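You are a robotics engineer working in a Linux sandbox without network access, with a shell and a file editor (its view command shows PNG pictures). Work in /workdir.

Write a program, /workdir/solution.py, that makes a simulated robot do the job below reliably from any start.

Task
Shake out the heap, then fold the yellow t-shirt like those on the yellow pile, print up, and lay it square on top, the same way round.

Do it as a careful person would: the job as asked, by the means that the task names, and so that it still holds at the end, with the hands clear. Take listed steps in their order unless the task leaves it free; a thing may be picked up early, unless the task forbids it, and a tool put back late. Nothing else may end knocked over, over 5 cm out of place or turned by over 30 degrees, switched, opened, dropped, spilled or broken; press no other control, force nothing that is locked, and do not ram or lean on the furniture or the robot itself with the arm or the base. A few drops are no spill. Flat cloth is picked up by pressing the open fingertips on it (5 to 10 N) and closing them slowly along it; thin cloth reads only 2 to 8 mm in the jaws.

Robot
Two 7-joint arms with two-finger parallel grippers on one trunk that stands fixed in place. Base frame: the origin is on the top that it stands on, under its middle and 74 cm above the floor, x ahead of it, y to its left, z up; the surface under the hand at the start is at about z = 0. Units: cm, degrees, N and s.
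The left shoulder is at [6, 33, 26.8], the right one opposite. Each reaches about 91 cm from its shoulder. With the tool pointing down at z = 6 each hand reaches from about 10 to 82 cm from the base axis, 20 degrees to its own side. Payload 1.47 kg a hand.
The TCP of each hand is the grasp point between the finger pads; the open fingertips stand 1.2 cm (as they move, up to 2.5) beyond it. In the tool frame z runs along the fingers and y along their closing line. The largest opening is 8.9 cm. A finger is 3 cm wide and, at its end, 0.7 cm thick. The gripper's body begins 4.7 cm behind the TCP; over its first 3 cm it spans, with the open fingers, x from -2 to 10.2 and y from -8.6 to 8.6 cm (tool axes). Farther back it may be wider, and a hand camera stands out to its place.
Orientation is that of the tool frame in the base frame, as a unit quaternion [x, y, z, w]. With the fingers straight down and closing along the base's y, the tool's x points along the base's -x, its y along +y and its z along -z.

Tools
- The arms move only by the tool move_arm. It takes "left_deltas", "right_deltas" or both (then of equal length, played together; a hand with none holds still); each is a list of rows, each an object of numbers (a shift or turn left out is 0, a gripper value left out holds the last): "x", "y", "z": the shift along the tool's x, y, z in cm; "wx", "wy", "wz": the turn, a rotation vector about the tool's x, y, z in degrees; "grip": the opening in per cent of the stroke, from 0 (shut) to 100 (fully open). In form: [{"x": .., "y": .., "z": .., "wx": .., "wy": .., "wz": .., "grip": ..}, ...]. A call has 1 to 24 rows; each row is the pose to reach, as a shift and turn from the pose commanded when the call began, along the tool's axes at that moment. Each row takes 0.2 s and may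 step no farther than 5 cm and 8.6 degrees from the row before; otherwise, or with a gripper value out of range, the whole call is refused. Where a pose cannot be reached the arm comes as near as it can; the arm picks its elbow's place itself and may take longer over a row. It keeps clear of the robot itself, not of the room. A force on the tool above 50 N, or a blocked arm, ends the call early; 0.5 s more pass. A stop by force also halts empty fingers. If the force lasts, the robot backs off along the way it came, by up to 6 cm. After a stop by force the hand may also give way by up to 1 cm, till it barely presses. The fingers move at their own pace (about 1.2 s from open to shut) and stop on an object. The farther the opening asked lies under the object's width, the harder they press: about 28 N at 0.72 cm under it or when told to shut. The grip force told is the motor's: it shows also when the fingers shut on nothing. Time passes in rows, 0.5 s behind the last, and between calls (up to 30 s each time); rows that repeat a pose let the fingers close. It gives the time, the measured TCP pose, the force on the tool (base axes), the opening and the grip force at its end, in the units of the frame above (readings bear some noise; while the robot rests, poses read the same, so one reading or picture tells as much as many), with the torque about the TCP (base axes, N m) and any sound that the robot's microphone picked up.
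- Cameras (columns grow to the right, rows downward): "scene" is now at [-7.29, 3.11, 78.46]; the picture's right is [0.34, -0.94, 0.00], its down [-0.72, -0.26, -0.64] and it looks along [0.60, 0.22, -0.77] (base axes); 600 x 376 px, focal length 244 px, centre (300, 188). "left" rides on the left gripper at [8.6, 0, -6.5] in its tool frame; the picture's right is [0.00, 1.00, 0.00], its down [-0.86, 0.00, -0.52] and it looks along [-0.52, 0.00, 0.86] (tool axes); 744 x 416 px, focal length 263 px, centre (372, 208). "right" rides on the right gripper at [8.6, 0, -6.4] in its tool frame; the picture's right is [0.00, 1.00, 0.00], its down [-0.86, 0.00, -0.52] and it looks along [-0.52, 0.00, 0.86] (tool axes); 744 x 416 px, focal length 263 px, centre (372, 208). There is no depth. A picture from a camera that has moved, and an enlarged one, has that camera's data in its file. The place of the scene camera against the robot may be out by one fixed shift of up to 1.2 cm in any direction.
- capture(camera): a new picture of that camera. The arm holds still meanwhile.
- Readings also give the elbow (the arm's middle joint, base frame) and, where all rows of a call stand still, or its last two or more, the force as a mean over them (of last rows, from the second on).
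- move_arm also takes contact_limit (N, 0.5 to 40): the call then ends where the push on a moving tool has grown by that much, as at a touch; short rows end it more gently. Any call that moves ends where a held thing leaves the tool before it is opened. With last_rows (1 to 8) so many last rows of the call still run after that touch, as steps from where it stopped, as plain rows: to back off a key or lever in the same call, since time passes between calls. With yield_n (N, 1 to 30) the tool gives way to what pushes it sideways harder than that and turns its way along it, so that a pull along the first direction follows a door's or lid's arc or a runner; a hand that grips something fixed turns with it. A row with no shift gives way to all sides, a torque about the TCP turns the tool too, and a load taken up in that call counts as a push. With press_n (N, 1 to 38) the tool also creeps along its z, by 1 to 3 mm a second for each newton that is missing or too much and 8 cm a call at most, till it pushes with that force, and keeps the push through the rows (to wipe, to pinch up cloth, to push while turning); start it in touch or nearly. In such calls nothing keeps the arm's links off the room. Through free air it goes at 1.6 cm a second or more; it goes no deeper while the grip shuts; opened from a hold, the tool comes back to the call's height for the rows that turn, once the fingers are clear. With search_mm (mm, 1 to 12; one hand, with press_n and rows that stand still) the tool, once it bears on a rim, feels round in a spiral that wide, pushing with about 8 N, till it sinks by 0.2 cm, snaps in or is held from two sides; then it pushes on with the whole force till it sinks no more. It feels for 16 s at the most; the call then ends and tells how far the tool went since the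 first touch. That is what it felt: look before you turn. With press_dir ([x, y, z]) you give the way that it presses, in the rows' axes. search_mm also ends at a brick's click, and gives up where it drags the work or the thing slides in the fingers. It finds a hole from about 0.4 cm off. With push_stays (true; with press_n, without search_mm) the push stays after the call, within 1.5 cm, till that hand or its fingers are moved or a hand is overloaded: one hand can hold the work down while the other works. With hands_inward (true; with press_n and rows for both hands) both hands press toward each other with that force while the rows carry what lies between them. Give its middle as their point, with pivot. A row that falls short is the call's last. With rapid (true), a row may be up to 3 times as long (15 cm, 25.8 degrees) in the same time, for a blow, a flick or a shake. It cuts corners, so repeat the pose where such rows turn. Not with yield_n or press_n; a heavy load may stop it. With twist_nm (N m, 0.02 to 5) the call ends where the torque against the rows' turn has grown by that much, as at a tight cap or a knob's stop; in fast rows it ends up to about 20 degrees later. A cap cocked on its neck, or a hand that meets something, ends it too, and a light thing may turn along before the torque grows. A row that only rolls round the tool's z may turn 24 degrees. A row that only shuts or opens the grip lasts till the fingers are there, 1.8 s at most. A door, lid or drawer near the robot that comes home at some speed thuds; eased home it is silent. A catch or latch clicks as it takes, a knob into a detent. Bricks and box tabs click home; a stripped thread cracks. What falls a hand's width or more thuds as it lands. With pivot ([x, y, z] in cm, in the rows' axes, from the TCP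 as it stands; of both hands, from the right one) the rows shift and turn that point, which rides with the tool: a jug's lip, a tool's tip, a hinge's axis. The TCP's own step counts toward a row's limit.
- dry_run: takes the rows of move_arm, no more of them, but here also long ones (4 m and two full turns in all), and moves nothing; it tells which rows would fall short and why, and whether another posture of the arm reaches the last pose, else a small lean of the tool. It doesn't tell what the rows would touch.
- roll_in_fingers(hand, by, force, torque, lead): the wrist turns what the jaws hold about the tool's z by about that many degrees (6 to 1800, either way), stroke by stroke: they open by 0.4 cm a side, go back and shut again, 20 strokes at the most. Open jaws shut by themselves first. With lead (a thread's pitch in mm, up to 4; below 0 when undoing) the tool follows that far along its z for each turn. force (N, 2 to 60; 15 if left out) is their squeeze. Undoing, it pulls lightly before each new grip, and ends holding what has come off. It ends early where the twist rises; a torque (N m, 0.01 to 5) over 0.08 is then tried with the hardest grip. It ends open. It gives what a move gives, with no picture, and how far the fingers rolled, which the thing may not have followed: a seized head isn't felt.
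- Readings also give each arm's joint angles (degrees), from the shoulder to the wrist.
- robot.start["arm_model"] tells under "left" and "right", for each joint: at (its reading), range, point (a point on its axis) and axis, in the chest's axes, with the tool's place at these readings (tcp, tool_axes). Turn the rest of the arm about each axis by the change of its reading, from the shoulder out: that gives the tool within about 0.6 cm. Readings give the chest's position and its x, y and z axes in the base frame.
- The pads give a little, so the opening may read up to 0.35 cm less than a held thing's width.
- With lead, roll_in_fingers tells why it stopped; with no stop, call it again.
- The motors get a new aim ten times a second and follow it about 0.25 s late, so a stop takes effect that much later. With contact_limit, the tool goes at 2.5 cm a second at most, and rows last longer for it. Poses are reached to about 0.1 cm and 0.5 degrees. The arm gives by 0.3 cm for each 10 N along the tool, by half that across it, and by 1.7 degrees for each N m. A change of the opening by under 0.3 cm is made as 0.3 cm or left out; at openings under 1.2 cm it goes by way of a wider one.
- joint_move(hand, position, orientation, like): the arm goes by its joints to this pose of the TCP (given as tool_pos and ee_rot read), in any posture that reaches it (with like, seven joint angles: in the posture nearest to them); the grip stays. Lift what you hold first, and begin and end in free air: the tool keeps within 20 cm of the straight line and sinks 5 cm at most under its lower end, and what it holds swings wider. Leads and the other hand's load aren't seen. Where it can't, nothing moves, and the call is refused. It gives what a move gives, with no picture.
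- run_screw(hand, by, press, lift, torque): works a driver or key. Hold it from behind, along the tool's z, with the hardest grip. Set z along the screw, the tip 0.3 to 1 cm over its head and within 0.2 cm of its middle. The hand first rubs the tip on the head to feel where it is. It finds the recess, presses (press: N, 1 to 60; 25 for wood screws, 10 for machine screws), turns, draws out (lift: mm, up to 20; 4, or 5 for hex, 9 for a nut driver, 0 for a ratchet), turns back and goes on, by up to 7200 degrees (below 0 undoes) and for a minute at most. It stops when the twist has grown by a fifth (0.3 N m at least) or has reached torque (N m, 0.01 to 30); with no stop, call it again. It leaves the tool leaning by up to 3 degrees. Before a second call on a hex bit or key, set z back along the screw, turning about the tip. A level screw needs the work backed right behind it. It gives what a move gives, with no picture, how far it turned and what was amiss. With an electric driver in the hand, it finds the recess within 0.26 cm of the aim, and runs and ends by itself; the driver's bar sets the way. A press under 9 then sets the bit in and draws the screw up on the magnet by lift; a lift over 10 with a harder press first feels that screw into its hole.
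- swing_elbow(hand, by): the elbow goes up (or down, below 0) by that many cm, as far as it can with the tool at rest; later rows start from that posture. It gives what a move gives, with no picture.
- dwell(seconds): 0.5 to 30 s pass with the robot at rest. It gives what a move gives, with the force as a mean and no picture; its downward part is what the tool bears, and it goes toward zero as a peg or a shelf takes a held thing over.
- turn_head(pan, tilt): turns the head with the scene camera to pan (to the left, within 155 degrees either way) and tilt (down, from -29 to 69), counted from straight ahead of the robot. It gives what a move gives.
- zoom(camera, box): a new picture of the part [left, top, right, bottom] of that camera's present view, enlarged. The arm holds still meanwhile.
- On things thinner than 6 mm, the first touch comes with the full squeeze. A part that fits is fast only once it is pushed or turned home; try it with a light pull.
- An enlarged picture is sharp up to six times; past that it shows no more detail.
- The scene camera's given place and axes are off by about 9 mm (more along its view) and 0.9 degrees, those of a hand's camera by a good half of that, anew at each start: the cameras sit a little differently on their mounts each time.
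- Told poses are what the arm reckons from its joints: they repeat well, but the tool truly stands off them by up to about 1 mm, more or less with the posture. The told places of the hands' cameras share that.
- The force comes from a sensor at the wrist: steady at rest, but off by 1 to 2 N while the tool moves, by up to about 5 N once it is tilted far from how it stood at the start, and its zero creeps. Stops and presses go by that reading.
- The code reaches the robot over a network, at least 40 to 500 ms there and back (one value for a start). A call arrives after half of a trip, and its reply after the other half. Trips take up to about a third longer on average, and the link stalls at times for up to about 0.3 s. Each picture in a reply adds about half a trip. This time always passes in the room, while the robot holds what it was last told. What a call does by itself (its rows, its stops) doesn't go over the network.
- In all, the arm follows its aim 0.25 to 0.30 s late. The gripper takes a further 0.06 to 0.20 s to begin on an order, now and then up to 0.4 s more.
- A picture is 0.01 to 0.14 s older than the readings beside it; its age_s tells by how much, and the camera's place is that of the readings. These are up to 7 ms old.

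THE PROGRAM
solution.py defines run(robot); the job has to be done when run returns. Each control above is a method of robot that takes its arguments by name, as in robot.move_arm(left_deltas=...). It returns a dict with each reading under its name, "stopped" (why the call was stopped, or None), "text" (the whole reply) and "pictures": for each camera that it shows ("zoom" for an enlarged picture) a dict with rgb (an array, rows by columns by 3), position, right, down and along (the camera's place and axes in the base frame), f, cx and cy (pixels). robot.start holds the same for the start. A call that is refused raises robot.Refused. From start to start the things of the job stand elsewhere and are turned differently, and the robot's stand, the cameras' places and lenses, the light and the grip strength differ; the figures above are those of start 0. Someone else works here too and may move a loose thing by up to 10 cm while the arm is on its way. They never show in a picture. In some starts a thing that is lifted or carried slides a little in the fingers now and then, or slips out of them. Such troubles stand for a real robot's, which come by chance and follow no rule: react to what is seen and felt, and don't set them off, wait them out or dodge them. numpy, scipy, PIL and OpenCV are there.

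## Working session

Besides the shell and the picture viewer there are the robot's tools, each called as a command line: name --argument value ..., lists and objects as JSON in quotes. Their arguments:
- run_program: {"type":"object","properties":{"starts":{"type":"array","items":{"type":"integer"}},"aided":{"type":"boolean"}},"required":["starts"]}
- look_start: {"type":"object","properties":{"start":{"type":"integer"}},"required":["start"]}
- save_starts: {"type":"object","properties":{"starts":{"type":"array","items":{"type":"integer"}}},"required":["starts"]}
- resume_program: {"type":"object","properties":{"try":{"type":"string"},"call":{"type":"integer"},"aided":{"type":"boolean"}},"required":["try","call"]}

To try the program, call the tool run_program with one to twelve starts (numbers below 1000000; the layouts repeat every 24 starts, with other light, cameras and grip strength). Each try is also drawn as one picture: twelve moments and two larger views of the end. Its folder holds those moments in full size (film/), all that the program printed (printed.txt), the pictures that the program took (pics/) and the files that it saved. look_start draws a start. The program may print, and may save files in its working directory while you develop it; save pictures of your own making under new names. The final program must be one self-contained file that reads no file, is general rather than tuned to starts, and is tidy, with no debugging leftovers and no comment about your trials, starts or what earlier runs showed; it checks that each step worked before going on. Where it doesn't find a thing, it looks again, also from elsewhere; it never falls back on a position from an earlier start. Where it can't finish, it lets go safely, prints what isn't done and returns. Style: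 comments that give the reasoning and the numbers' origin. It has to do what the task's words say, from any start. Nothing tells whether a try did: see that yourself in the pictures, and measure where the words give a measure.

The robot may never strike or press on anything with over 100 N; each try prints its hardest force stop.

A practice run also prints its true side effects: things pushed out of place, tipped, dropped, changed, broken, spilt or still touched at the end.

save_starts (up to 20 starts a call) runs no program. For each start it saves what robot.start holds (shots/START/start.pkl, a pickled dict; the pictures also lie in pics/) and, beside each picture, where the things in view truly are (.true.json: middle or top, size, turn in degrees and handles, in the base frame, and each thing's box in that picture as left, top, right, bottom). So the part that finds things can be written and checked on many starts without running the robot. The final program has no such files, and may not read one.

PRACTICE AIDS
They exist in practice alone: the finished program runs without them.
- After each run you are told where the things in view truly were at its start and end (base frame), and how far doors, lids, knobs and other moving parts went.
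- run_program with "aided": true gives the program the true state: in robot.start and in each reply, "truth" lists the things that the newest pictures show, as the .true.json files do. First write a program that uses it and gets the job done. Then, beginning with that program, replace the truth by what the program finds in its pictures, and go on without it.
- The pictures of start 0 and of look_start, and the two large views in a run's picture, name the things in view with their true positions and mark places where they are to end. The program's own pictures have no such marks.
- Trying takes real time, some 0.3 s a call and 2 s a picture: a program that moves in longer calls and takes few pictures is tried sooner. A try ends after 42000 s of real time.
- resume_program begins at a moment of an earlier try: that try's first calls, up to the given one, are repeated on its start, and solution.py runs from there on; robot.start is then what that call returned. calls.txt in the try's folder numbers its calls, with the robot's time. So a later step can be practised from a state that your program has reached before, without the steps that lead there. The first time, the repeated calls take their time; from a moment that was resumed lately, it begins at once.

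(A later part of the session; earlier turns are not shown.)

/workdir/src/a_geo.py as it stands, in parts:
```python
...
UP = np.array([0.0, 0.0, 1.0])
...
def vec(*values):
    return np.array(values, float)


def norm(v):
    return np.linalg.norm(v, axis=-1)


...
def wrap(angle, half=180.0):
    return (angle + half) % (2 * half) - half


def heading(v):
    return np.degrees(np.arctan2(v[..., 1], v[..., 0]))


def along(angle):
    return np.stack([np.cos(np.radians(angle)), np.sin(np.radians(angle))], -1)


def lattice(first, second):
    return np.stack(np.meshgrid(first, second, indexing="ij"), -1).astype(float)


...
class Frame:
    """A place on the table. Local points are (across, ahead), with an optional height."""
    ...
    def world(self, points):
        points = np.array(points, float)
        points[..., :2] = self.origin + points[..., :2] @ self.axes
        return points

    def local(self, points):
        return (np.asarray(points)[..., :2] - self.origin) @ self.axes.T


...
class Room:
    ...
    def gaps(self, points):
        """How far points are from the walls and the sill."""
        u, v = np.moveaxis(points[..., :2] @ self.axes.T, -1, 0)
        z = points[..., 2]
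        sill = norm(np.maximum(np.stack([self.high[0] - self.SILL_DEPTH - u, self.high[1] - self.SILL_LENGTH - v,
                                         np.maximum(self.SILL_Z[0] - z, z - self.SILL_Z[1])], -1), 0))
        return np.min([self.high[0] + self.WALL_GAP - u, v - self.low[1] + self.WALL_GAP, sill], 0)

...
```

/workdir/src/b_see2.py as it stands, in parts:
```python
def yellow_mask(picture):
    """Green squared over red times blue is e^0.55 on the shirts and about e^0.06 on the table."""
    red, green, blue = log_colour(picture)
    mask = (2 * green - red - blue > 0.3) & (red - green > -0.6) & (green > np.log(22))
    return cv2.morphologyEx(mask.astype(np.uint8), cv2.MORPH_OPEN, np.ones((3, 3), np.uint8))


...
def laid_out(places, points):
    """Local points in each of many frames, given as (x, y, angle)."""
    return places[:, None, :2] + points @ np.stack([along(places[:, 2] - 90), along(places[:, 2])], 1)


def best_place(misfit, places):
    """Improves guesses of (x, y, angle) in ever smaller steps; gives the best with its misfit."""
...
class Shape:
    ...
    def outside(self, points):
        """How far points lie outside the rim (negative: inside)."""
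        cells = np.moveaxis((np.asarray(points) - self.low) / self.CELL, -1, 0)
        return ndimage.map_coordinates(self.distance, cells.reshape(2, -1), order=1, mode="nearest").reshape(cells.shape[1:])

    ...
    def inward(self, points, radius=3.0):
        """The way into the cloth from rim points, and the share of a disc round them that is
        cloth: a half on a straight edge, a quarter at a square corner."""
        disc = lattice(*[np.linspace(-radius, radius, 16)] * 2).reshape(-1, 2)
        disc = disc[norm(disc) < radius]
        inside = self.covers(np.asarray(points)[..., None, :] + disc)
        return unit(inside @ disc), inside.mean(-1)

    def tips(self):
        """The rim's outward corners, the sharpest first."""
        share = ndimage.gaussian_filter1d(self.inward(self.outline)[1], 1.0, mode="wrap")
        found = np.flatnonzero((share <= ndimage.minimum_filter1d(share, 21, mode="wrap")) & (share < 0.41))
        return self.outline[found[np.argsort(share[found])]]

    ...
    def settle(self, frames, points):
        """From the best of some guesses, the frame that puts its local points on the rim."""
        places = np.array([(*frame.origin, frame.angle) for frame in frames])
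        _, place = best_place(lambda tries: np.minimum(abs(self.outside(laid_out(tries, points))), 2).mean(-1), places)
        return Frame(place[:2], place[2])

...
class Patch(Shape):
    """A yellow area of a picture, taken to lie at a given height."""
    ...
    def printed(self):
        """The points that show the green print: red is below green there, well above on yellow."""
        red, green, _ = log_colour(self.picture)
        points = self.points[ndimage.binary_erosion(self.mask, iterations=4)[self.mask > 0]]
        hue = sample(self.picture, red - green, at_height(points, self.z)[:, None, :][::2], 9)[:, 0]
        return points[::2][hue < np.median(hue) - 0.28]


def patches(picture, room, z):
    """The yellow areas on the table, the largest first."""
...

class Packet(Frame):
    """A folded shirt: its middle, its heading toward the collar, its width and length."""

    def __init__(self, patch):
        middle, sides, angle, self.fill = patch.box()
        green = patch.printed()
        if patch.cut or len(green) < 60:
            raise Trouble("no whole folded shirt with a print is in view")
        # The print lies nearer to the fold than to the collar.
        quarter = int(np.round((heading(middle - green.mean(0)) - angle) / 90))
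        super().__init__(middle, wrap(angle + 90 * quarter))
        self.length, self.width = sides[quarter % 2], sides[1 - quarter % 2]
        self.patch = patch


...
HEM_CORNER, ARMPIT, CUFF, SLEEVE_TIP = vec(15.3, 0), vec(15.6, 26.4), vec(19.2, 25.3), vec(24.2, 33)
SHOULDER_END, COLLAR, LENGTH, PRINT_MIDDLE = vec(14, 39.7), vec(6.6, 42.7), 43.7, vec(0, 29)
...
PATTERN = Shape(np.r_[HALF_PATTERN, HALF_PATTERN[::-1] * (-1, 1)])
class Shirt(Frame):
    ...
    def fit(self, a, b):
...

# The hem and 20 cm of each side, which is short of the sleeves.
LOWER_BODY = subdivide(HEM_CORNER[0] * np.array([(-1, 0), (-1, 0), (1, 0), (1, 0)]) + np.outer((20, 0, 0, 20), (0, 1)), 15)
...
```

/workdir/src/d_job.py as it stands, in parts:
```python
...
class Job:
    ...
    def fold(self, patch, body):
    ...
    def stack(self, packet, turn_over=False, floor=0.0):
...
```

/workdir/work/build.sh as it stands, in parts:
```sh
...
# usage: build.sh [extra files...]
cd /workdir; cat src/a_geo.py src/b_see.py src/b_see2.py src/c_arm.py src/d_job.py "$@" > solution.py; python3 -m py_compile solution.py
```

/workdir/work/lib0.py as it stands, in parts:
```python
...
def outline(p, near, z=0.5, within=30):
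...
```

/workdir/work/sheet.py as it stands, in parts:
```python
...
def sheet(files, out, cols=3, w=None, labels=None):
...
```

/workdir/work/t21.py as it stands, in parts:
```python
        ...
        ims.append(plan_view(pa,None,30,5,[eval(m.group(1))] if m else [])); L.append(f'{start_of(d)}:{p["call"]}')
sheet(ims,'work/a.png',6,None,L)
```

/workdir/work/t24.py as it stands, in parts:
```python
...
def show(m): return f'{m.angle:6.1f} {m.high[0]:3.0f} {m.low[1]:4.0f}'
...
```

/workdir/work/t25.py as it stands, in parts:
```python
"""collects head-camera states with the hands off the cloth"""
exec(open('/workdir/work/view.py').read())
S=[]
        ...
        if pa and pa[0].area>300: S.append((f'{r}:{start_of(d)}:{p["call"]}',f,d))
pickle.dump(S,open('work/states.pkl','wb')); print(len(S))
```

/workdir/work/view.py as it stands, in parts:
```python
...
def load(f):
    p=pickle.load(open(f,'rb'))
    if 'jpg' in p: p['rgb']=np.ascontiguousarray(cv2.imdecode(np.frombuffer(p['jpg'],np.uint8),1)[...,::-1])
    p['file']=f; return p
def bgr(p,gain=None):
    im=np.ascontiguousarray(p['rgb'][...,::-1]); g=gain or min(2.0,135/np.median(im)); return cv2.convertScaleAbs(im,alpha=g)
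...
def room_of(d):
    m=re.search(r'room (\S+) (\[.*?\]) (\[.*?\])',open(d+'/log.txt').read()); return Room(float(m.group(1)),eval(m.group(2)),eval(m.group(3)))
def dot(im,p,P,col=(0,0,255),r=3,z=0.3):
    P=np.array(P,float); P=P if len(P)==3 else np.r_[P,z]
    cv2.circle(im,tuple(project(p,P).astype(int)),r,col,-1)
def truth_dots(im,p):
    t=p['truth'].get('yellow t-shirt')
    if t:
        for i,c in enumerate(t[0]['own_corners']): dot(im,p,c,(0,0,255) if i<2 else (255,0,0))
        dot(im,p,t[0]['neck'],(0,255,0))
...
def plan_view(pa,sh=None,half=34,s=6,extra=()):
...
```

```bash
cd /workdir && python3 - <<'EOF'
s=open('src/b_see2.py').read()
i=s.index("# The hem and 20 cm of each side")
s=s[:i]+'''# The hem and 15 cm of each side, which is short of where a sleeve may lie.
LOWER_BODY = np.r_[np.c_[np.linspace(-1, 1, 21) * HEM_CORNER[0], np.zeros(21)],
                   lattice(vec(-1, 1) * HEM_CORNER[0], np.arange(1.5, 15.1, 1.5)).reshape(-1, 2)]


def find_hem(patch):
    """The shirt's frame, if its hem lies straight between two square corners; otherwise None."""
    found = []
    for a, b in permutations(patch.tips(), 2):
        frame = Frame((a + b) / 2, heading(b - a) + 90)
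        if abs(norm(a - b) - 2 * HEM_CORNER[0]) < 5 and frame.local(patch.centre)[1] > 12:
            frame = patch.settle([frame], LOWER_BODY)
            found.append((np.percentile(abs(patch.outside(frame.world(LOWER_BODY))), 90), frame))
    misfit, frame = min(found, key=lambda fit: fit[0], default=(9, None))
    return frame if misfit < 1.5 else None


def crease_x(y):
    """Where the sides are folded: to the pile's width, less the roll of the fold. The hem end,
    which comes to lie underneath, is a little narrower so that it does not show."""
    return np.interp(y, (0, LENGTH), (8.1, 9.1))


def outline_after(sides):
    """The rim of the shirt with these sides folded in, without the sleeve of an open side."""
    x, y = PATTERN.outline[::5].T
    folded = np.isin(np.sign(x), sides)
    limit = np.where(folded, crease_x(y), 99)
    return np.c_[np.clip(x, -limit, limit), y][folded | (abs(x) < 11) | (y < 20)]


class FaceUp(Frame):
    """The shirt lying print up, with none, one or both of its sides folded under.
    open_sides are those still to be folded; flaw says why it cannot be folded, if so."""

    def __init__(self, patch):
        self.patch, green, fits = patch, patch.printed(), []
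        middle = np.median(green, 0) if len(green) else patch.centre
        guesses = np.array([(*middle, angle) for angle in range(0, 360, 6)])
        for sides in ((), (1,), (-1,), (1, -1)):
            points = outline_after(sides) - PRINT_MIDDLE

            def misfit(places):
                return np.minimum(abs(patch.outside(laid_out(places, points))), 2).mean(-1)

            fits.append(best_place(misfit, guesses[np.argsort(misfit(guesses))[:3]]))
        self.misfit, (x, y, angle) = min(fits, key=lambda fit: fit[0])
        super().__init__(vec(x, y) - PRINT_MIDDLE[1] * along(angle), wrap(angle))
        x, y = self.local(patch.outline).T
        self.open_sides = [k for k in (1, -1) if (k * x - crease_x(y)).max() > 1.4]
        self.neck = y[abs(x) < 8].max(initial=0)
        kept = outline_after((1, -1))
        self.gaps = gaps = patch.outside(self.world(kept))
        ends = abs(kept[:, 0]) < 7
        self.flaw = None
        if len(green) < FULL_PRINT or norm(vec(*self.local(middle)) - PRINT_MIDDLE) > 3:
            self.flaw = "its print does not show in its place"
        elif self.misfit > 0.9 or abs(gaps[ends]).max() > 2.2:
            self.flaw = "it does not lie straight"
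        elif gaps.max() > 1.6:
            self.flaw = "a side is folded too far"
'''
s=s.replace('''class Packet(Frame):''','''FULL_PRINT = 60  # points of Patch.printed; the whole print gives about 130


class Packet(Frame):''').replace("len(green) < 60","len(green) < FULL_PRINT")
open('src/b_see2.py','w').write(s)
EOF
cat > work/t27.py <<'EOF'
exec(open('/workdir/work/view.py').read())
import time
for n,f,d in pickle.load(open('work/states.pkl','rb')):
    p=load(f); pa=patches(p,room_of(d),0.5)[0]; t=p['truth']['yellow t-shirt'][0]
    C=np.array(t['own_corners']); h=find_hem(pa); s=''
    if h is not None:
        L=h.local(C[:2]); s+=f' HEM {norm(L[0]-L[1]):.0f} off {np.round(L.mean(0),1)} len {h.local(pa.outline)[:,1].max():.0f}'
    elif norm(C[0]-C[1])>28: s+=f' missed? {norm(C[0]-C[1]):.0f}'
    if len(pa.printed())>=60:
        t0=time.time(); u=FaceUp(pa)
        if u.misfit<1.1: s+=f' | UP mis {u.misfit:.2f} open {u.open_sides} neck {u.neck:.1f} gaps {u.gaps.max():.1f} {u.flaw}'
    if s: print(n,os.path.basename(f)[5:14],s)
EOF
python3 work/t27.py
```

```text
10:15:63 lay_flat-  | UP mis 1.02 open [1, -1] neck 51.3 gaps 10.1 its print does not show in its place
10:15:72 lay_flat-  | UP mis 1.03 open [1, -1] neck 50.8 gaps 10.1 its print does not show in its place
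10:15:81 lay_flat-  | UP mis 1.03 open [1, -1] neck 50.1 gaps 10.1 its print does not show in its place
10:17:90 lay_flat-  HEM 17 off [-9.9 10.8] len 26
11:0:56 lay_flat-  | UP mis 1.06 open [1, -1] neck 48.8 gaps 10.0 it does not lie straight
11:1:82 lay_flat-  HEM 29 off [0.2 0.9] len 42
11:1:123 lay_flat-  missed? 28 | UP mis 0.98 open [1, -1] neck 48.7 gaps 8.6 it does not lie straight
11:3:58 lay_flat-  missed? 30 | UP mis 0.86 open [1, -1] neck 41.3 gaps 13.9 it does not lie straight
11:5:73 lay_flat-  HEM 29 off [0.3 0.7] len 44
11:5:89 lay_flat-  HEM 30 off [-0.   0.8] len 44
11:5:150 lay_flat-  | UP mis 0.99 open [1, -1] neck 47.6 gaps 7.7 its print does not show in its place
11:8:58 lay_flat-  | UP mis 0.94 open [1, -1] neck 49.0 gaps 9.0 it does not lie straight
11:8:74 lay_flat-  HEM 25 off [2.2 3. ] len 38
11:8:91 lay_flat-  HEM 30 off [-1.7 -1.1] len 41 | UP mis 0.94 open [1, -1] neck 38.8 gaps 5.5 it does not lie straight
11:8:131 lay_flat-  missed? 28
11:12:59 lay_flat-  | UP mis 0.89 open [-1] neck 50.3 gaps 9.1 its print does not show in its place
11:12:76 lay_flat-  HEM 29 off [0.5 0.5] len 37
11:12:92 lay_flat-  HEM 31 off [-0.5  1.6] len 36
11:12:132 lay_flat-  | UP mis 1.07 open [1, -1] neck 43.6 gaps 12.6 it does not lie straight
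11:13:56 lay_flat-  missed? 30
11:13:112 lay_flat-  HEM 32 off [-1.2  0.6] len 34
11:15:82 lay_flat-  missed? 30
11:15:123 lay_flat-  | UP mis 1.02 open [1, -1] neck 50.3 gaps 8.5 it does not lie straight
11:17:71 lay_flat-  HEM 29 off [-0.3 -0.4] len 43
11:17:87 lay_flat-  HEM 30 off [-0.4 -0.3] len 43
11:17:103 lay_flat-  HEM 27 off [-0.3 -0.3] len 42
11:17:119 lay_flat-  HEM 27 off [ 0.  -0.1] len 43
11:22:58 lay_flat-  missed? 28
11:22:73 lay_flat-  HEM 31 off [-1.5  0.2] len 42
11:22:89 lay_flat-  HEM 30 off [-1.2 -0.2] len 42
11:22:130 lay_flat-  missed? 29
14:0:57 lay_flat-  | UP mis 0.99 open [1] neck 47.6 gaps 9.7 it does not lie straight
14:0:75 lay_flat-  | UP mis 0.69 open [1, -1] neck 44.1 gaps 2.4 a side is folded too far
14:0:93 lay_flat-  | UP mis 1.04 open [1, -1] neck 48.5 gaps 7.7 its print does not show in its place
14:0:111 lay_flat-  HEM 31 off [-1.2 -1.9] len 43 | UP mis 0.74 open [1, -1] neck 42.7 gaps 2.4 it does not lie straight
14:0:132 fold_once  | UP mis 0.39 open [1, -1] neck 43.7 gaps 1.0 None
14:0:153 fold_once  | UP mis 0.37 open [-1] neck 43.9 gaps 0.9 None
14:1:62 lay_flat-  missed? 29
14:1:80 lay_flat-  HEM 31 off [-0.9 -0.7] len 41
14:1:101 lay_flat-  HEM 31 off [-0.4  1.2] len 44
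14:3:77 lay_flat-  missed? 29
14:5:75 lay_flat-  HEM 29 off [0.3 0.7] len 40
14:5:91 lay_flat-  HEM 30 off [0.4 2.4] len 45
14:8:57 lay_flat-  HEM 30 off [13.1 18.2] len 40
14:8:74 lay_flat-  HEM 31 off [13.5 17.8] len 41
14:8:93 lay_flat-  HEM 31 off [-13.2  15.6] len 42
14:8:107 lay_flat-  HEM 30 off [1.7 3.4] len 33
14:8:178 fold_once  | UP mis 1.10 open [] neck 44.2 gaps 21.9 it does not lie straight
14:12:57 lay_flat-  missed? 29
14:13:54 lay_flat-  missed? 30
14:13:72 lay_flat-  missed? 29
14:13:89 lay_flat-  HEM 32 off [-14.1  16.6] len 40
14:13:106 lay_flat-  HEM 28 off [-0.1  2. ] len 34
14:13:119 lay_flat-  HEM 15 off [10.3  8.7] len 36
14:15:117 lay_flat-  HEM 31 off [ 1.4 -0.1] len 41
14:15:137 lay_flat-  HEM 28 off [-1.2  1.7] len 40 | UP mis 1.03 open [1, -1] neck 43.5 gaps 3.9 it does not lie straight
14:17:55 lay_flat-  missed? 29
14:17:74 lay_flat-  HEM 31 off [15.  15.3] len 41
14:17:91 lay_flat-  HEM 31 off [15.1 15.1] len 42
14:17:109 lay_flat-  missed? 30
14:17:126 lay_flat-  HEM 31 off [15.1 15.5] len 40
14:17:140 lay_flat-  HEM 31 off [-1.8  0.7] len 34
14:17:160 lay_flat-  HEM 31 off [-0.8  0.9] len 44 | UP mis 0.44 open [1, -1] neck 43.8 gaps 0.5 None
14:18:94 lay_flat-  HEM 28 off [-17.9  16.7] len 43
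14:22:57 lay_flat-  | UP mis 0.89 open [1] neck 43.5 gaps 7.5 its print does not show in its place
```

```bash
cd /workdir && cat > work/t28.py <<'EOF'
"""states by name with the hem / face-up fits"""
exec(open('/workdir/work/view.py').read())
ims=[];L=[]
S={n:(f,d) for n,f,d in pickle.load(open('work/states.pkl','rb'))}
for n in sys.argv[1:]:
    f,d=S[n]; p=load(f); pa=patches(p,room_of(d),0.5)[0]; half,s=32,6
    im=plan_view(pa,None,half,s); cx,cy=pa.centre; px=lambda P: np.stack([(cy+half-P[...,1])*s,(cx+half-P[...,0])*s],-1).astype(np.int32)
    h=find_hem(pa)
    if h is not None:
        for q in px(h.world(LOWER_BODY)): cv2.circle(im,tuple(q),1,(255,255,255),-1)
    if len(pa.printed())>=60:
        u=FaceUp(pa)
        if u.misfit<0.9: cv2.polylines(im,[px(u.world(outline_after([k for k in (1,-1) if k not in u.open_sides])))],True,(255,0,0),1)
    ims.append(im); L.append(n)
sheet(ims,'work/a.png',5,None,L)
EOF
python3 work/t28.py 14:8:57 14:8:74 14:8:93 14:17:74 14:17:91 14:17:126 14:13:89 14:13:119 14:18:94 10:17:90 14:0:75 14:0:111 14:0:132 14:0:153 14:15:137 14:17:160 14:3:77 14:17:109 14:13:72 14:8:107
```

```text
(no output)
```

View /workdir/work/a.png

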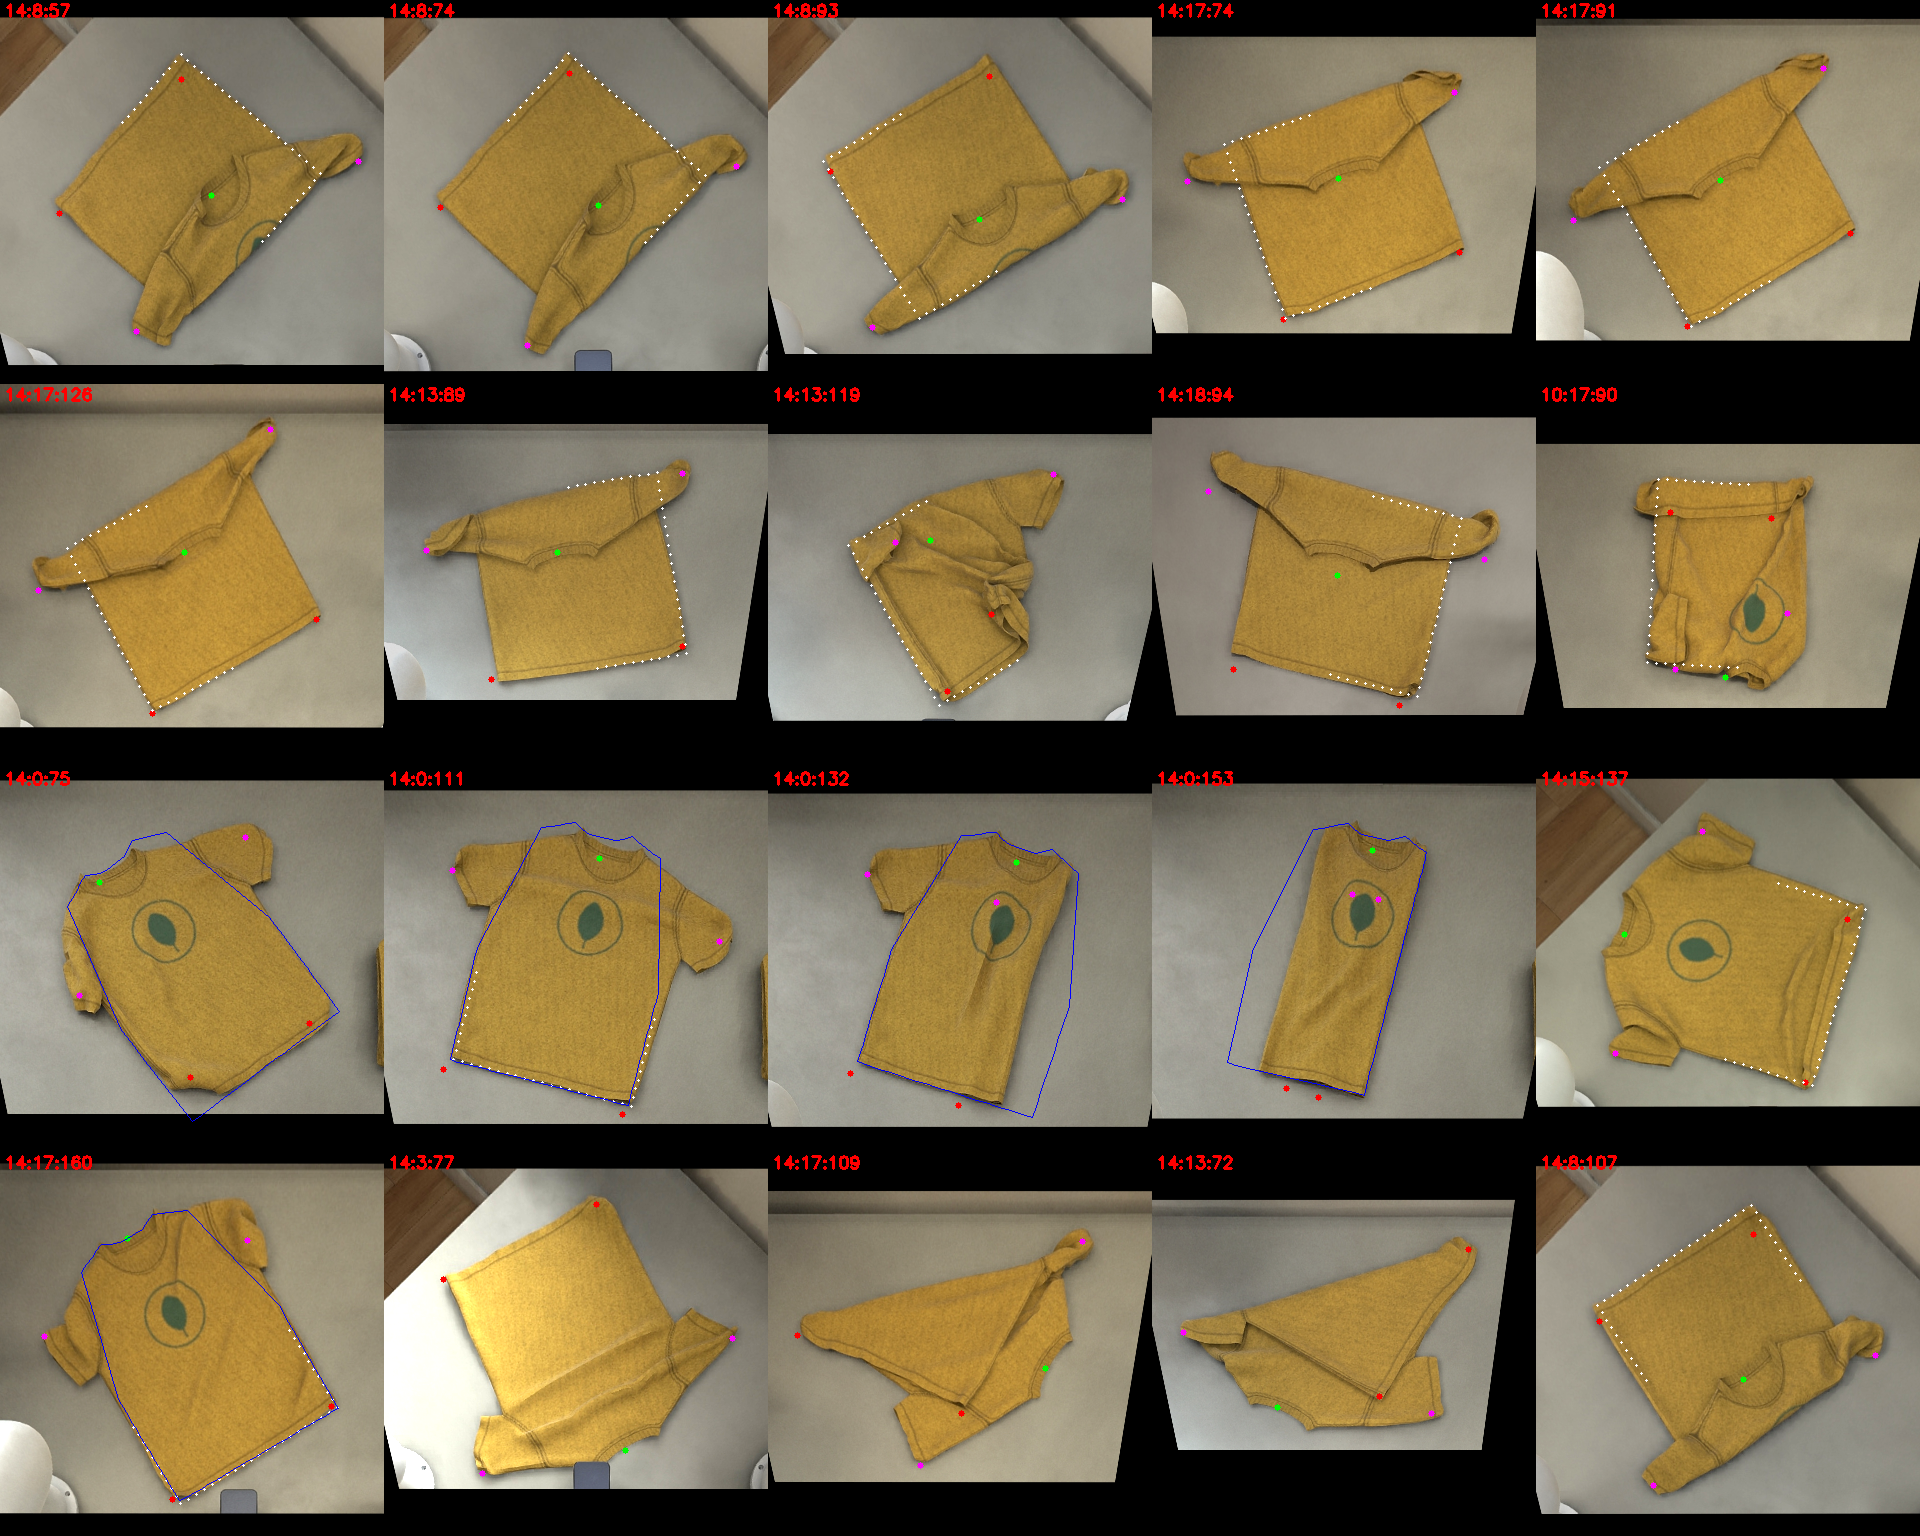

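```bash
cd /workdir && python3 - <<'EOF'
s=open('src/b_see2.py').read()
s=s.replace('''            frame = patch.settle([frame], LOWER_BODY)
            found.append((np.percentile(abs(patch.outside(frame.world(LOWER_BODY))), 90), frame))
    misfit, frame = min(found, key=lambda fit: fit[0], default=(9, None))
    return frame if misfit < 1.5 else None
''','''            frame = patch.settle([frame], LOWER_BODY)
            rim = frame.local(patch.outline)
            gaps = np.r_[patch.outside(frame.world(LOWER_BODY)), PATTERN.outside(rim[rim[:, 1] < 13])]
            found.append((abs(gaps).max(), frame))
    misfit, frame = min(found, key=lambda fit: fit[0], default=(9, None))
    return frame if misfit < 2.6 else None
''')
i=s.index("        x, y = self.local(patch.outline).T\n        self.open_sides")
s=s[:i]+'''        x, y = self.local(patch.outline).T
        self.open_sides = [k for k in (1, -1) if (k * x).max() > 10.8]
        self.neck = y[abs(x) < 8].max(initial=0)
        strip = outline_after((1, -1))
        gaps, ends = patch.outside(self.world(strip)), abs(strip[:, 0]) < 7
        self.flaw = None
        if len(green) < FULL_PRINT or norm(self.local(middle) - PRINT_MIDDLE) > 3:
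            self.flaw = "its print does not show in its place"
        elif self.misfit > 0.85 or abs(gaps[ends]).max() > 2.8:
            self.flaw = "it does not lie straight"
        elif gaps[abs(strip[:, 1] - 20) < 18].max() > 1.8:
            self.flaw = "a side is folded too far"
        self.gaps = gaps
'''
open('src/b_see2.py','w').write(s)
EOF
sed -i 's/u.misfit<1.1/u.misfit<0.95/' work/t27.py; python3 work/t27.py
```

```text
11:1:82 lay_flat-  HEM 29 off [0.2 0.9] len 42
11:1:123 lay_flat-  missed? 28
11:3:58 lay_flat-  missed? 30 | UP mis 0.86 open [1, -1] neck 41.3 gaps 13.9 it does not lie straight
11:5:73 lay_flat-  HEM 29 off [0.3 0.7] len 44
11:5:89 lay_flat-  HEM 30 off [-0.   0.8] len 44
11:8:58 lay_flat-  | UP mis 0.94 open [1, -1] neck 49.0 gaps 9.0 it does not lie straight
11:8:74 lay_flat-  HEM 25 off [2.2 3. ] len 38
11:8:91 lay_flat-  HEM 30 off [-1.7 -1.1] len 41 | UP mis 0.94 open [1, -1] neck 38.8 gaps 5.5 it does not lie straight
11:8:131 lay_flat-  missed? 28
11:12:59 lay_flat-  | UP mis 0.89 open [-1] neck 50.3 gaps 9.1 its print does not show in its place
11:12:76 lay_flat-  HEM 29 off [0.5 0.5] len 37
11:12:92 lay_flat-  HEM 31 off [-0.5  1.6] len 36
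11:13:56 lay_flat-  missed? 30
11:13:112 lay_flat-  HEM 32 off [-1.2  0.6] len 34
11:15:82 lay_flat-  missed? 30
11:17:71 lay_flat-  HEM 29 off [-0.3 -0.4] len 43
11:17:87 lay_flat-  HEM 30 off [-0.4 -0.3] len 43
11:17:103 lay_flat-  HEM 27 off [-0.3 -0.3] len 42
11:17:119 lay_flat-  HEM 27 off [ 0.  -0.1] len 43
11:22:58 lay_flat-  missed? 28
11:22:73 lay_flat-  HEM 31 off [-1.5  0.2] len 42
11:22:89 lay_flat-  HEM 30 off [-1.2 -0.2] len 42
11:22:130 lay_flat-  missed? 29
14:0:75 lay_flat-  | UP mis 0.69 open [1, -1] neck 44.1 gaps 2.4 None
14:0:111 lay_flat-  HEM 31 off [-1.2 -1.9] len 43 | UP mis 0.74 open [1, -1] neck 42.7 gaps 2.4 None
14:0:132 fold_once  | UP mis 0.39 open [-1] neck 43.7 gaps 1.0 None
14:0:153 fold_once  | UP mis 0.37 open [] neck 43.9 gaps 0.9 None
14:1:62 lay_flat-  missed? 29
14:1:80 lay_flat-  HEM 31 off [-0.9 -0.7] len 41
14:1:101 lay_flat-  HEM 31 off [-0.4  1.2] len 44
14:3:77 lay_flat-  missed? 29
14:5:75 lay_flat-  HEM 29 off [0.3 0.7] len 40
14:5:91 lay_flat-  HEM 30 off [0.4 2.4] len 45
14:8:57 lay_flat-  missed? 30
14:8:74 lay_flat-  missed? 31
14:8:93 lay_flat-  missed? 31
14:8:107 lay_flat-  HEM 30 off [1.7 3.4] len 33
14:8:123 lay_flat-  HEM 28 off [0.9 4.2] len 45
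14:12:57 lay_flat-  missed? 29
14:13:54 lay_flat-  missed? 30
14:13:72 lay_flat-  missed? 29
14:13:89 lay_flat-  HEM 32 off [-0.   1.1] len 32
14:13:106 lay_flat-  HEM 28 off [-0.1  2. ] len 34
14:13:119 lay_flat-  HEM 15 off [10.3  8.7] len 36
14:15:117 lay_flat-  HEM 31 off [ 1.4 -0.1] len 41
14:15:137 lay_flat-  HEM 28 off [-1.2  1.7] len 40
14:17:55 lay_flat-  missed? 29
14:17:74 lay_flat-  HEM 31 off [-1.4  0.3] len 33
14:17:91 lay_flat-  HEM 31 off [-1.1  0.3] len 31
14:17:109 lay_flat-  missed? 30
14:17:126 lay_flat-  HEM 31 off [-1.6 -0. ] len 33
14:17:140 lay_flat-  HEM 31 off [-1.8  0.7] len 34
14:17:160 lay_flat-  HEM 31 off [-0.8  0.9] len 44 | UP mis 0.44 open [1, -1] neck 43.8 gaps 0.5 None
14:18:94 lay_flat-  HEM 28 off [-0.3 -1.9] len 34
14:22:57 lay_flat-  | UP mis 0.89 open [1] neck 43.5 gaps 7.5 its print does not show in its place
```

```bash
cd /workdir && cat > work/t29.py <<'EOF'
exec(open('/workdir/work/view.py').read())
for n,f,d in pickle.load(open('work/states.pkl','rb')):
    p=load(f); patch=patches(p,room_of(d),0.5)[0]; t=p['truth']['yellow t-shirt'][0]; C=np.array(t['own_corners'])
    for a, b in permutations(patch.tips(), 2):
        frame = Frame((a + b) / 2, heading(b - a) + 90)
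        if abs(norm(a - b) - 2 * HEM_CORNER[0]) < 5 and frame.local(patch.centre)[1] > 12:
            out=[]
            for Ls in (11,13,15):
                B=LOWER_BODY[LOWER_BODY[:,1]<=Ls+.1]; fr=patch.settle([frame],B); rim=fr.local(patch.outline)
                out.append(abs(np.r_[patch.outside(fr.world(B)), PATTERN.outside(rim[rim[:, 1] < Ls-1])]).max())
            true=norm(fr.local(C[:2]).mean(0))<6
            if (true and max(out)>2.2) or (not true and min(out)<3.5): print(n,'TRUE ' if true else 'false',np.round(out,1),f'{norm(a-b):.0f}')
EOF
python3 work/t29.py
```

```text
10:1:64 TRUE  [4.  5.1 6.3] 30
10:1:73 TRUE  [3.6 5.1 6.6] 30
10:1:82 TRUE  [3.5 5.1 6.3] 30
10:17:90 TRUE  [5.8 5.9 5.9] 30
10:17:90 TRUE  [5.8 5.9 5.9] 29
10:17:104 TRUE  [6.6 6.6 6.7] 30
10:17:118 TRUE  [3.7 3.9 4.1] 28
11:0:113 TRUE  [8.  8.  8.2] 28
11:3:58 TRUE  [5.2 6.2 7.4] 31
11:3:114 TRUE  [7.1 8.2 9.3] 26
11:8:131 TRUE  [5.  6.1 8.5] 29
11:8:131 TRUE  [4.5 5.1 6.4] 26
11:12:59 TRUE  [ 7.8  9.7 11.4] 33
11:12:59 TRUE  [ 8.3  9.8 11.9] 33
11:12:92 false [3.  3.  2.7] 32
11:12:92 false [2.4 3.  3. ] 34
11:12:132 TRUE  [11.1 11.7 12.3] 26
11:13:56 TRUE  [4.4 5.6 7. ] 30
11:13:73 TRUE  [4.  4.  3.9] 28
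11:15:64 TRUE  [6.5 6.7 6.7] 26
11:22:130 TRUE  [6.8 4.9 6.4] 28
14:1:62 TRUE  [6.2 6.2 5.7] 29
14:1:122 false [2.3 3.9 4.1] 31
14:4:97 TRUE  [6.6 8.1 9.8] 26
14:4:97 TRUE  [10.1 12.  13.7] 27
14:8:57 TRUE  [1.9 2.5 2.8] 31
14:8:74 TRUE  [2.5 2.7 2.9] 32
14:8:93 TRUE  [2.4 2.4 2.8] 31
14:12:57 TRUE  [5.7 5.7 5.7] 30
14:13:54 TRUE  [5.6 7.4 9.3] 30
14:13:72 TRUE  [6.  6.9 6.7] 28
14:13:72 TRUE  [5.1 6.5 6.5] 29
14:13:106 false [3.  3.4 3.6] 31
14:13:119 false [1.3 1.3 1.3] 31
14:15:97 TRUE  [5.  5.2 6.9] 28
14:17:55 TRUE  [5.8 5.9 5.8] 31
14:17:109 TRUE  [6.6 6.6 6. ] 30
14:17:176 false [3.1 4.3 4.7] 28
14:22:97 TRUE  [6.4 7.6 8.8] 28
14:22:97 TRUE  [6.4 7.6 9. ] 31
14:22:114 TRUE  [ 9.1 10.6 12.4] 30
```

```bash
cd /workdir && python3 - <<'EOF'
s=open('src/b_see2.py').read()
s=s.replace("The hem and 15 cm of each side","The hem and 12 cm of each side").replace("np.arange(1.5, 15.1, 1.5)","np.arange(1.5, 12.1, 1.5)").replace("rim[rim[:, 1] < 13]","rim[rim[:, 1] < 11]").replace("misfit < 2.6 else","misfit < 2.8 else")
open('src/b_see2.py','w').write(s)
EOF
cat > /tmp/t.py <<'EOF'
exec(open('/workdir/work/view.py').read())
S={n:(f,d) for n,f,d in pickle.load(open('work/states.pkl','rb'))}
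f,d=S['14:3:77']; p=load(f); pa=patches(p,room_of(d),0.5)[0]
print(pa.tips().round(1), pa.inward(pa.tips())[1].round(2), p['truth']['yellow t-shirt'][0]['own_corners'], pa.cut)
m=yellow_mask(p); im=bgr(p,1.0); im2=im.copy(); im2[m>0]=(0,0,255)
for q in pa.tips(): dot(im2,p,q,(255,0,0),5)
sheet([im,im2],'work/a.png',2)
EOF
python3 /tmp/t.py
```

```text
[[ 32.8 -24.3]
 [ 41.6  24. ]
 [ 18.1  18.1]
 [ 36.  -16.6]
 [ 15.3 -11.3]
 [  9.7  18.8]] [0.22 0.28 0.32 0.34 0.35 0.38] [[41.0, 24.5, 1.3], [53.6, -1.1, 0.4], [31.2, -23.8, 1.2], [8.7, 18.0, 0.5]] False
```

View /workdir/work/a.png

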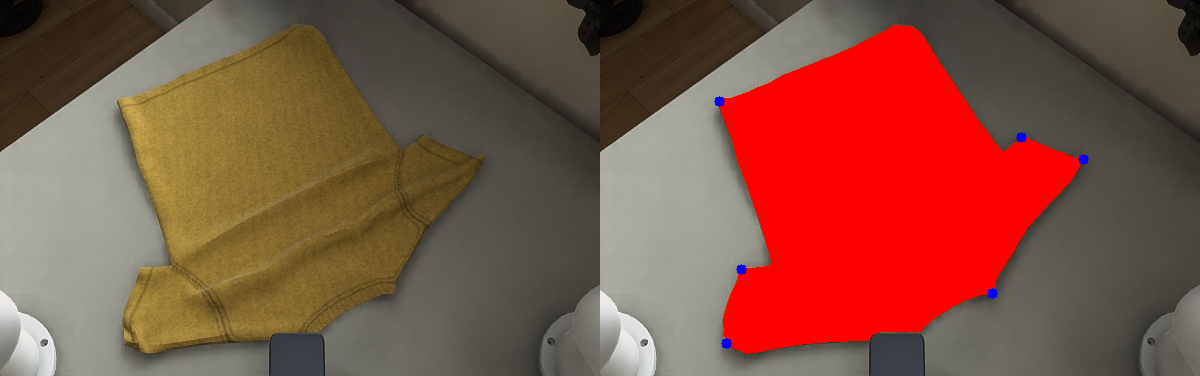

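```bash
cd /workdir && python3 - <<'EOF'
s=open('src/b_see2.py').read()
a=s.index("    for a, b in permutations(patch.tips(), 2):"); b=s.index("    misfit, frame = min(found, key=lambda fit: fit[0], default=(9, None))")
s=s[:a]+'''    for tip, k in product(patch.tips(), (1, -1)):
        angle = heading(patch.inward(tip, 7.0)[0]) - 45 * k
        frame = patch.settle([Frame(tip - k * HEM_CORNER[0] * along(angle - 90), angle)], LOWER_BODY)
        rim = frame.local(patch.outline)
        gaps = np.r_[patch.outside(frame.world(LOWER_BODY)), PATTERN.outside(rim[rim[:, 1] < 11])]
        if frame.local(patch.centre)[1] > 14 and patch.area > 900:
            found.append((abs(gaps).max(), frame))
'''+s[b:]
open('src/b_see2.py','w').write(s)
EOF
cat > /tmp/t.py <<'EOF'
exec(open('/workdir/work/view.py').read())
for n,f,d in pickle.load(open('work/states.pkl','rb')):
    p=load(f); pa=patches(p,room_of(d),0.5)[0]; t=p['truth']['yellow t-shirt'][0]
    C=np.array(t['own_corners']); h=find_hem(pa)
    if h is not None:
        L=h.local(C[:2]); print(n,f'{norm(L[0]-L[1]):.0f} {norm(L.mean(0)):.0f} len {h.local(pa.outline)[:,1].max():.0f} a {pa.area:.0f}',end=' | ')
EOF
python3 /tmp/t.py
```

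```text
11:1:82 29 1 len 42 a 1240 | 11:5:73 29 1 len 44 a 1365 | 11:5:89 30 1 len 44 a 1325 | 11:8:74 25 3 len 38 a 1209 | 11:8:91 30 2 len 40 a 1288 | 11:12:76 29 1 len 37 a 1243 | 11:12:92 31 2 len 36 a 1113 | 11:13:112 32 1 len 34 a 1155 | 11:17:71 29 0 len 43 a 1291 | 11:17:87 30 0 len 43 a 1314 | 11:17:103 27 0 len 42 a 1273 | 11:17:119 27 0 len 43 a 1258 | 11:22:73 31 2 len 42 a 1282 | 11:22:89 30 1 len 42 a 1229 | 14:0:111 31 2 len 43 a 1437 | 14:1:80 31 1 len 41 a 1363 | 14:1:101 31 1 len 44 a 1394 | 14:1:122 17 40 len 44 a 1065 | 14:3:77 29 1 len 40 a 1302 | 14:5:75 29 1 len 40 a 1328 | 14:5:91 30 2 len 45 a 1438 | 14:8:57 30 3 len 34 a 1108 | 14:8:74 31 3 len 34 a 1124 | 14:8:93 31 3 len 32 a 1131 | 14:8:107 30 3 len 33 a 1158 | 14:8:123 28 4 len 45 a 1488 | 14:13:89 32 2 len 32 a 1011 | 14:13:106 28 2 len 34 a 1021 | 14:15:117 31 1 len 41 a 1374 | 14:15:137 28 2 len 40 a 1310 | 14:17:74 31 2 len 32 a 1078 | 14:17:91 31 2 len 31 a 1084 | 14:17:126 31 1 len 33 a 1090 | 14:17:140 31 2 len 34 a 1080 | 14:17:160 31 1 len 44 a 1413 | 14:18:77 28 2 len 33 a 1132 | 14:18:94 28 2 len 34 a 1138 | 
```

```bash
cd /workdir && grep -h -B1 "\] swin" runs/01[014]_*/log.txt | sed 's/ F \[[^]]*\]//g; s/{.rapid.: True}//' | cut -c1-250 | head -40; grep -h "\] join" runs/01[14]_*/log.txt | wc -l; grep -B3 "^REFUSED" runs/01[14]_*/log.txt | sed 's/ F \[[^]]*\]//g' | cut -c1-300
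```

```text
[130 t=219.9 r=5186] move {'press_n': 7} L 6 [47.0, 25.8, 2.7, -148.5, 0.1, -0.2] w 0.3 el 1 c 7.7 j [24, 13, -13, 140, 6, 27, -143] R 6 [17.6, 12.4, 2.8, 31.4, 0.5, 0.6] w 0.3 el 10 c 7.8 j [28, 29, 47, 128, -36, 37, 70] 
[131 t=221.3 r=5245] swin {'by': 30} R 0 [17.6, 12.4, 2.8, 31.4, 0.5, 0.6] w 0.3 el 4 c 7.6 j [50, 21, 25, 129, -18, 32, 57] 
157
runs/014_start12/log.txt-[71 t=122.3 r=2765] move  L 12 [59.6, 22.9, 3.3, 78.1, 2.3, 9.5] w 0.4 el 0 c 7.8 j [16, 30, -3, 110, -13, 40, 102] R 12 [12.5, 22.8, 3.4, -46.0, -6.8, 6.9] w 0.2 el 9 c -0.4 j [46, 37, 37, 112, -24, 34, 142] 
runs/014_start12/log.txt-[72 t=124.9 r=2840] move  L 7 [59.6, 22.9, 12.3, 78.2, 2.1, 9.6] w 4.0 el 3 c 7.5 j [36, 23, -24, 108, -1, 51, 92] R 7 [12.6, 22.8, 12.3, -46.0, -6.8, 6.9] w 4.0 el 7 c -0.4 j [41, 27, 44, 110, -15, 45, 137] 
runs/014_start12/log.txt-   need 0.2
runs/014_start12/log.txt:REFUSED joint_move Trouble('joint_move was refused: it found no way there; nothing moved')
--
runs/014_start17/log.txt->> take
runs/014_start17/log.txt-   need 1.3
runs/014_start17/log.txt-[193 t=318.3 r=6839] join {'like': [78, -25, 0, 161, 0, 45, 31]} L 0 [12.2, 4.2, 12.0, -47.2, 0.2, 0.2] w 2.5 el 0 c 2.4 j [77, -25, 2, 160, 1, 45, 30] 
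runs/014_start17/log.txt:REFUSED joint_move Trouble('joint_move was refused: it found no way there; nothing moved')
```

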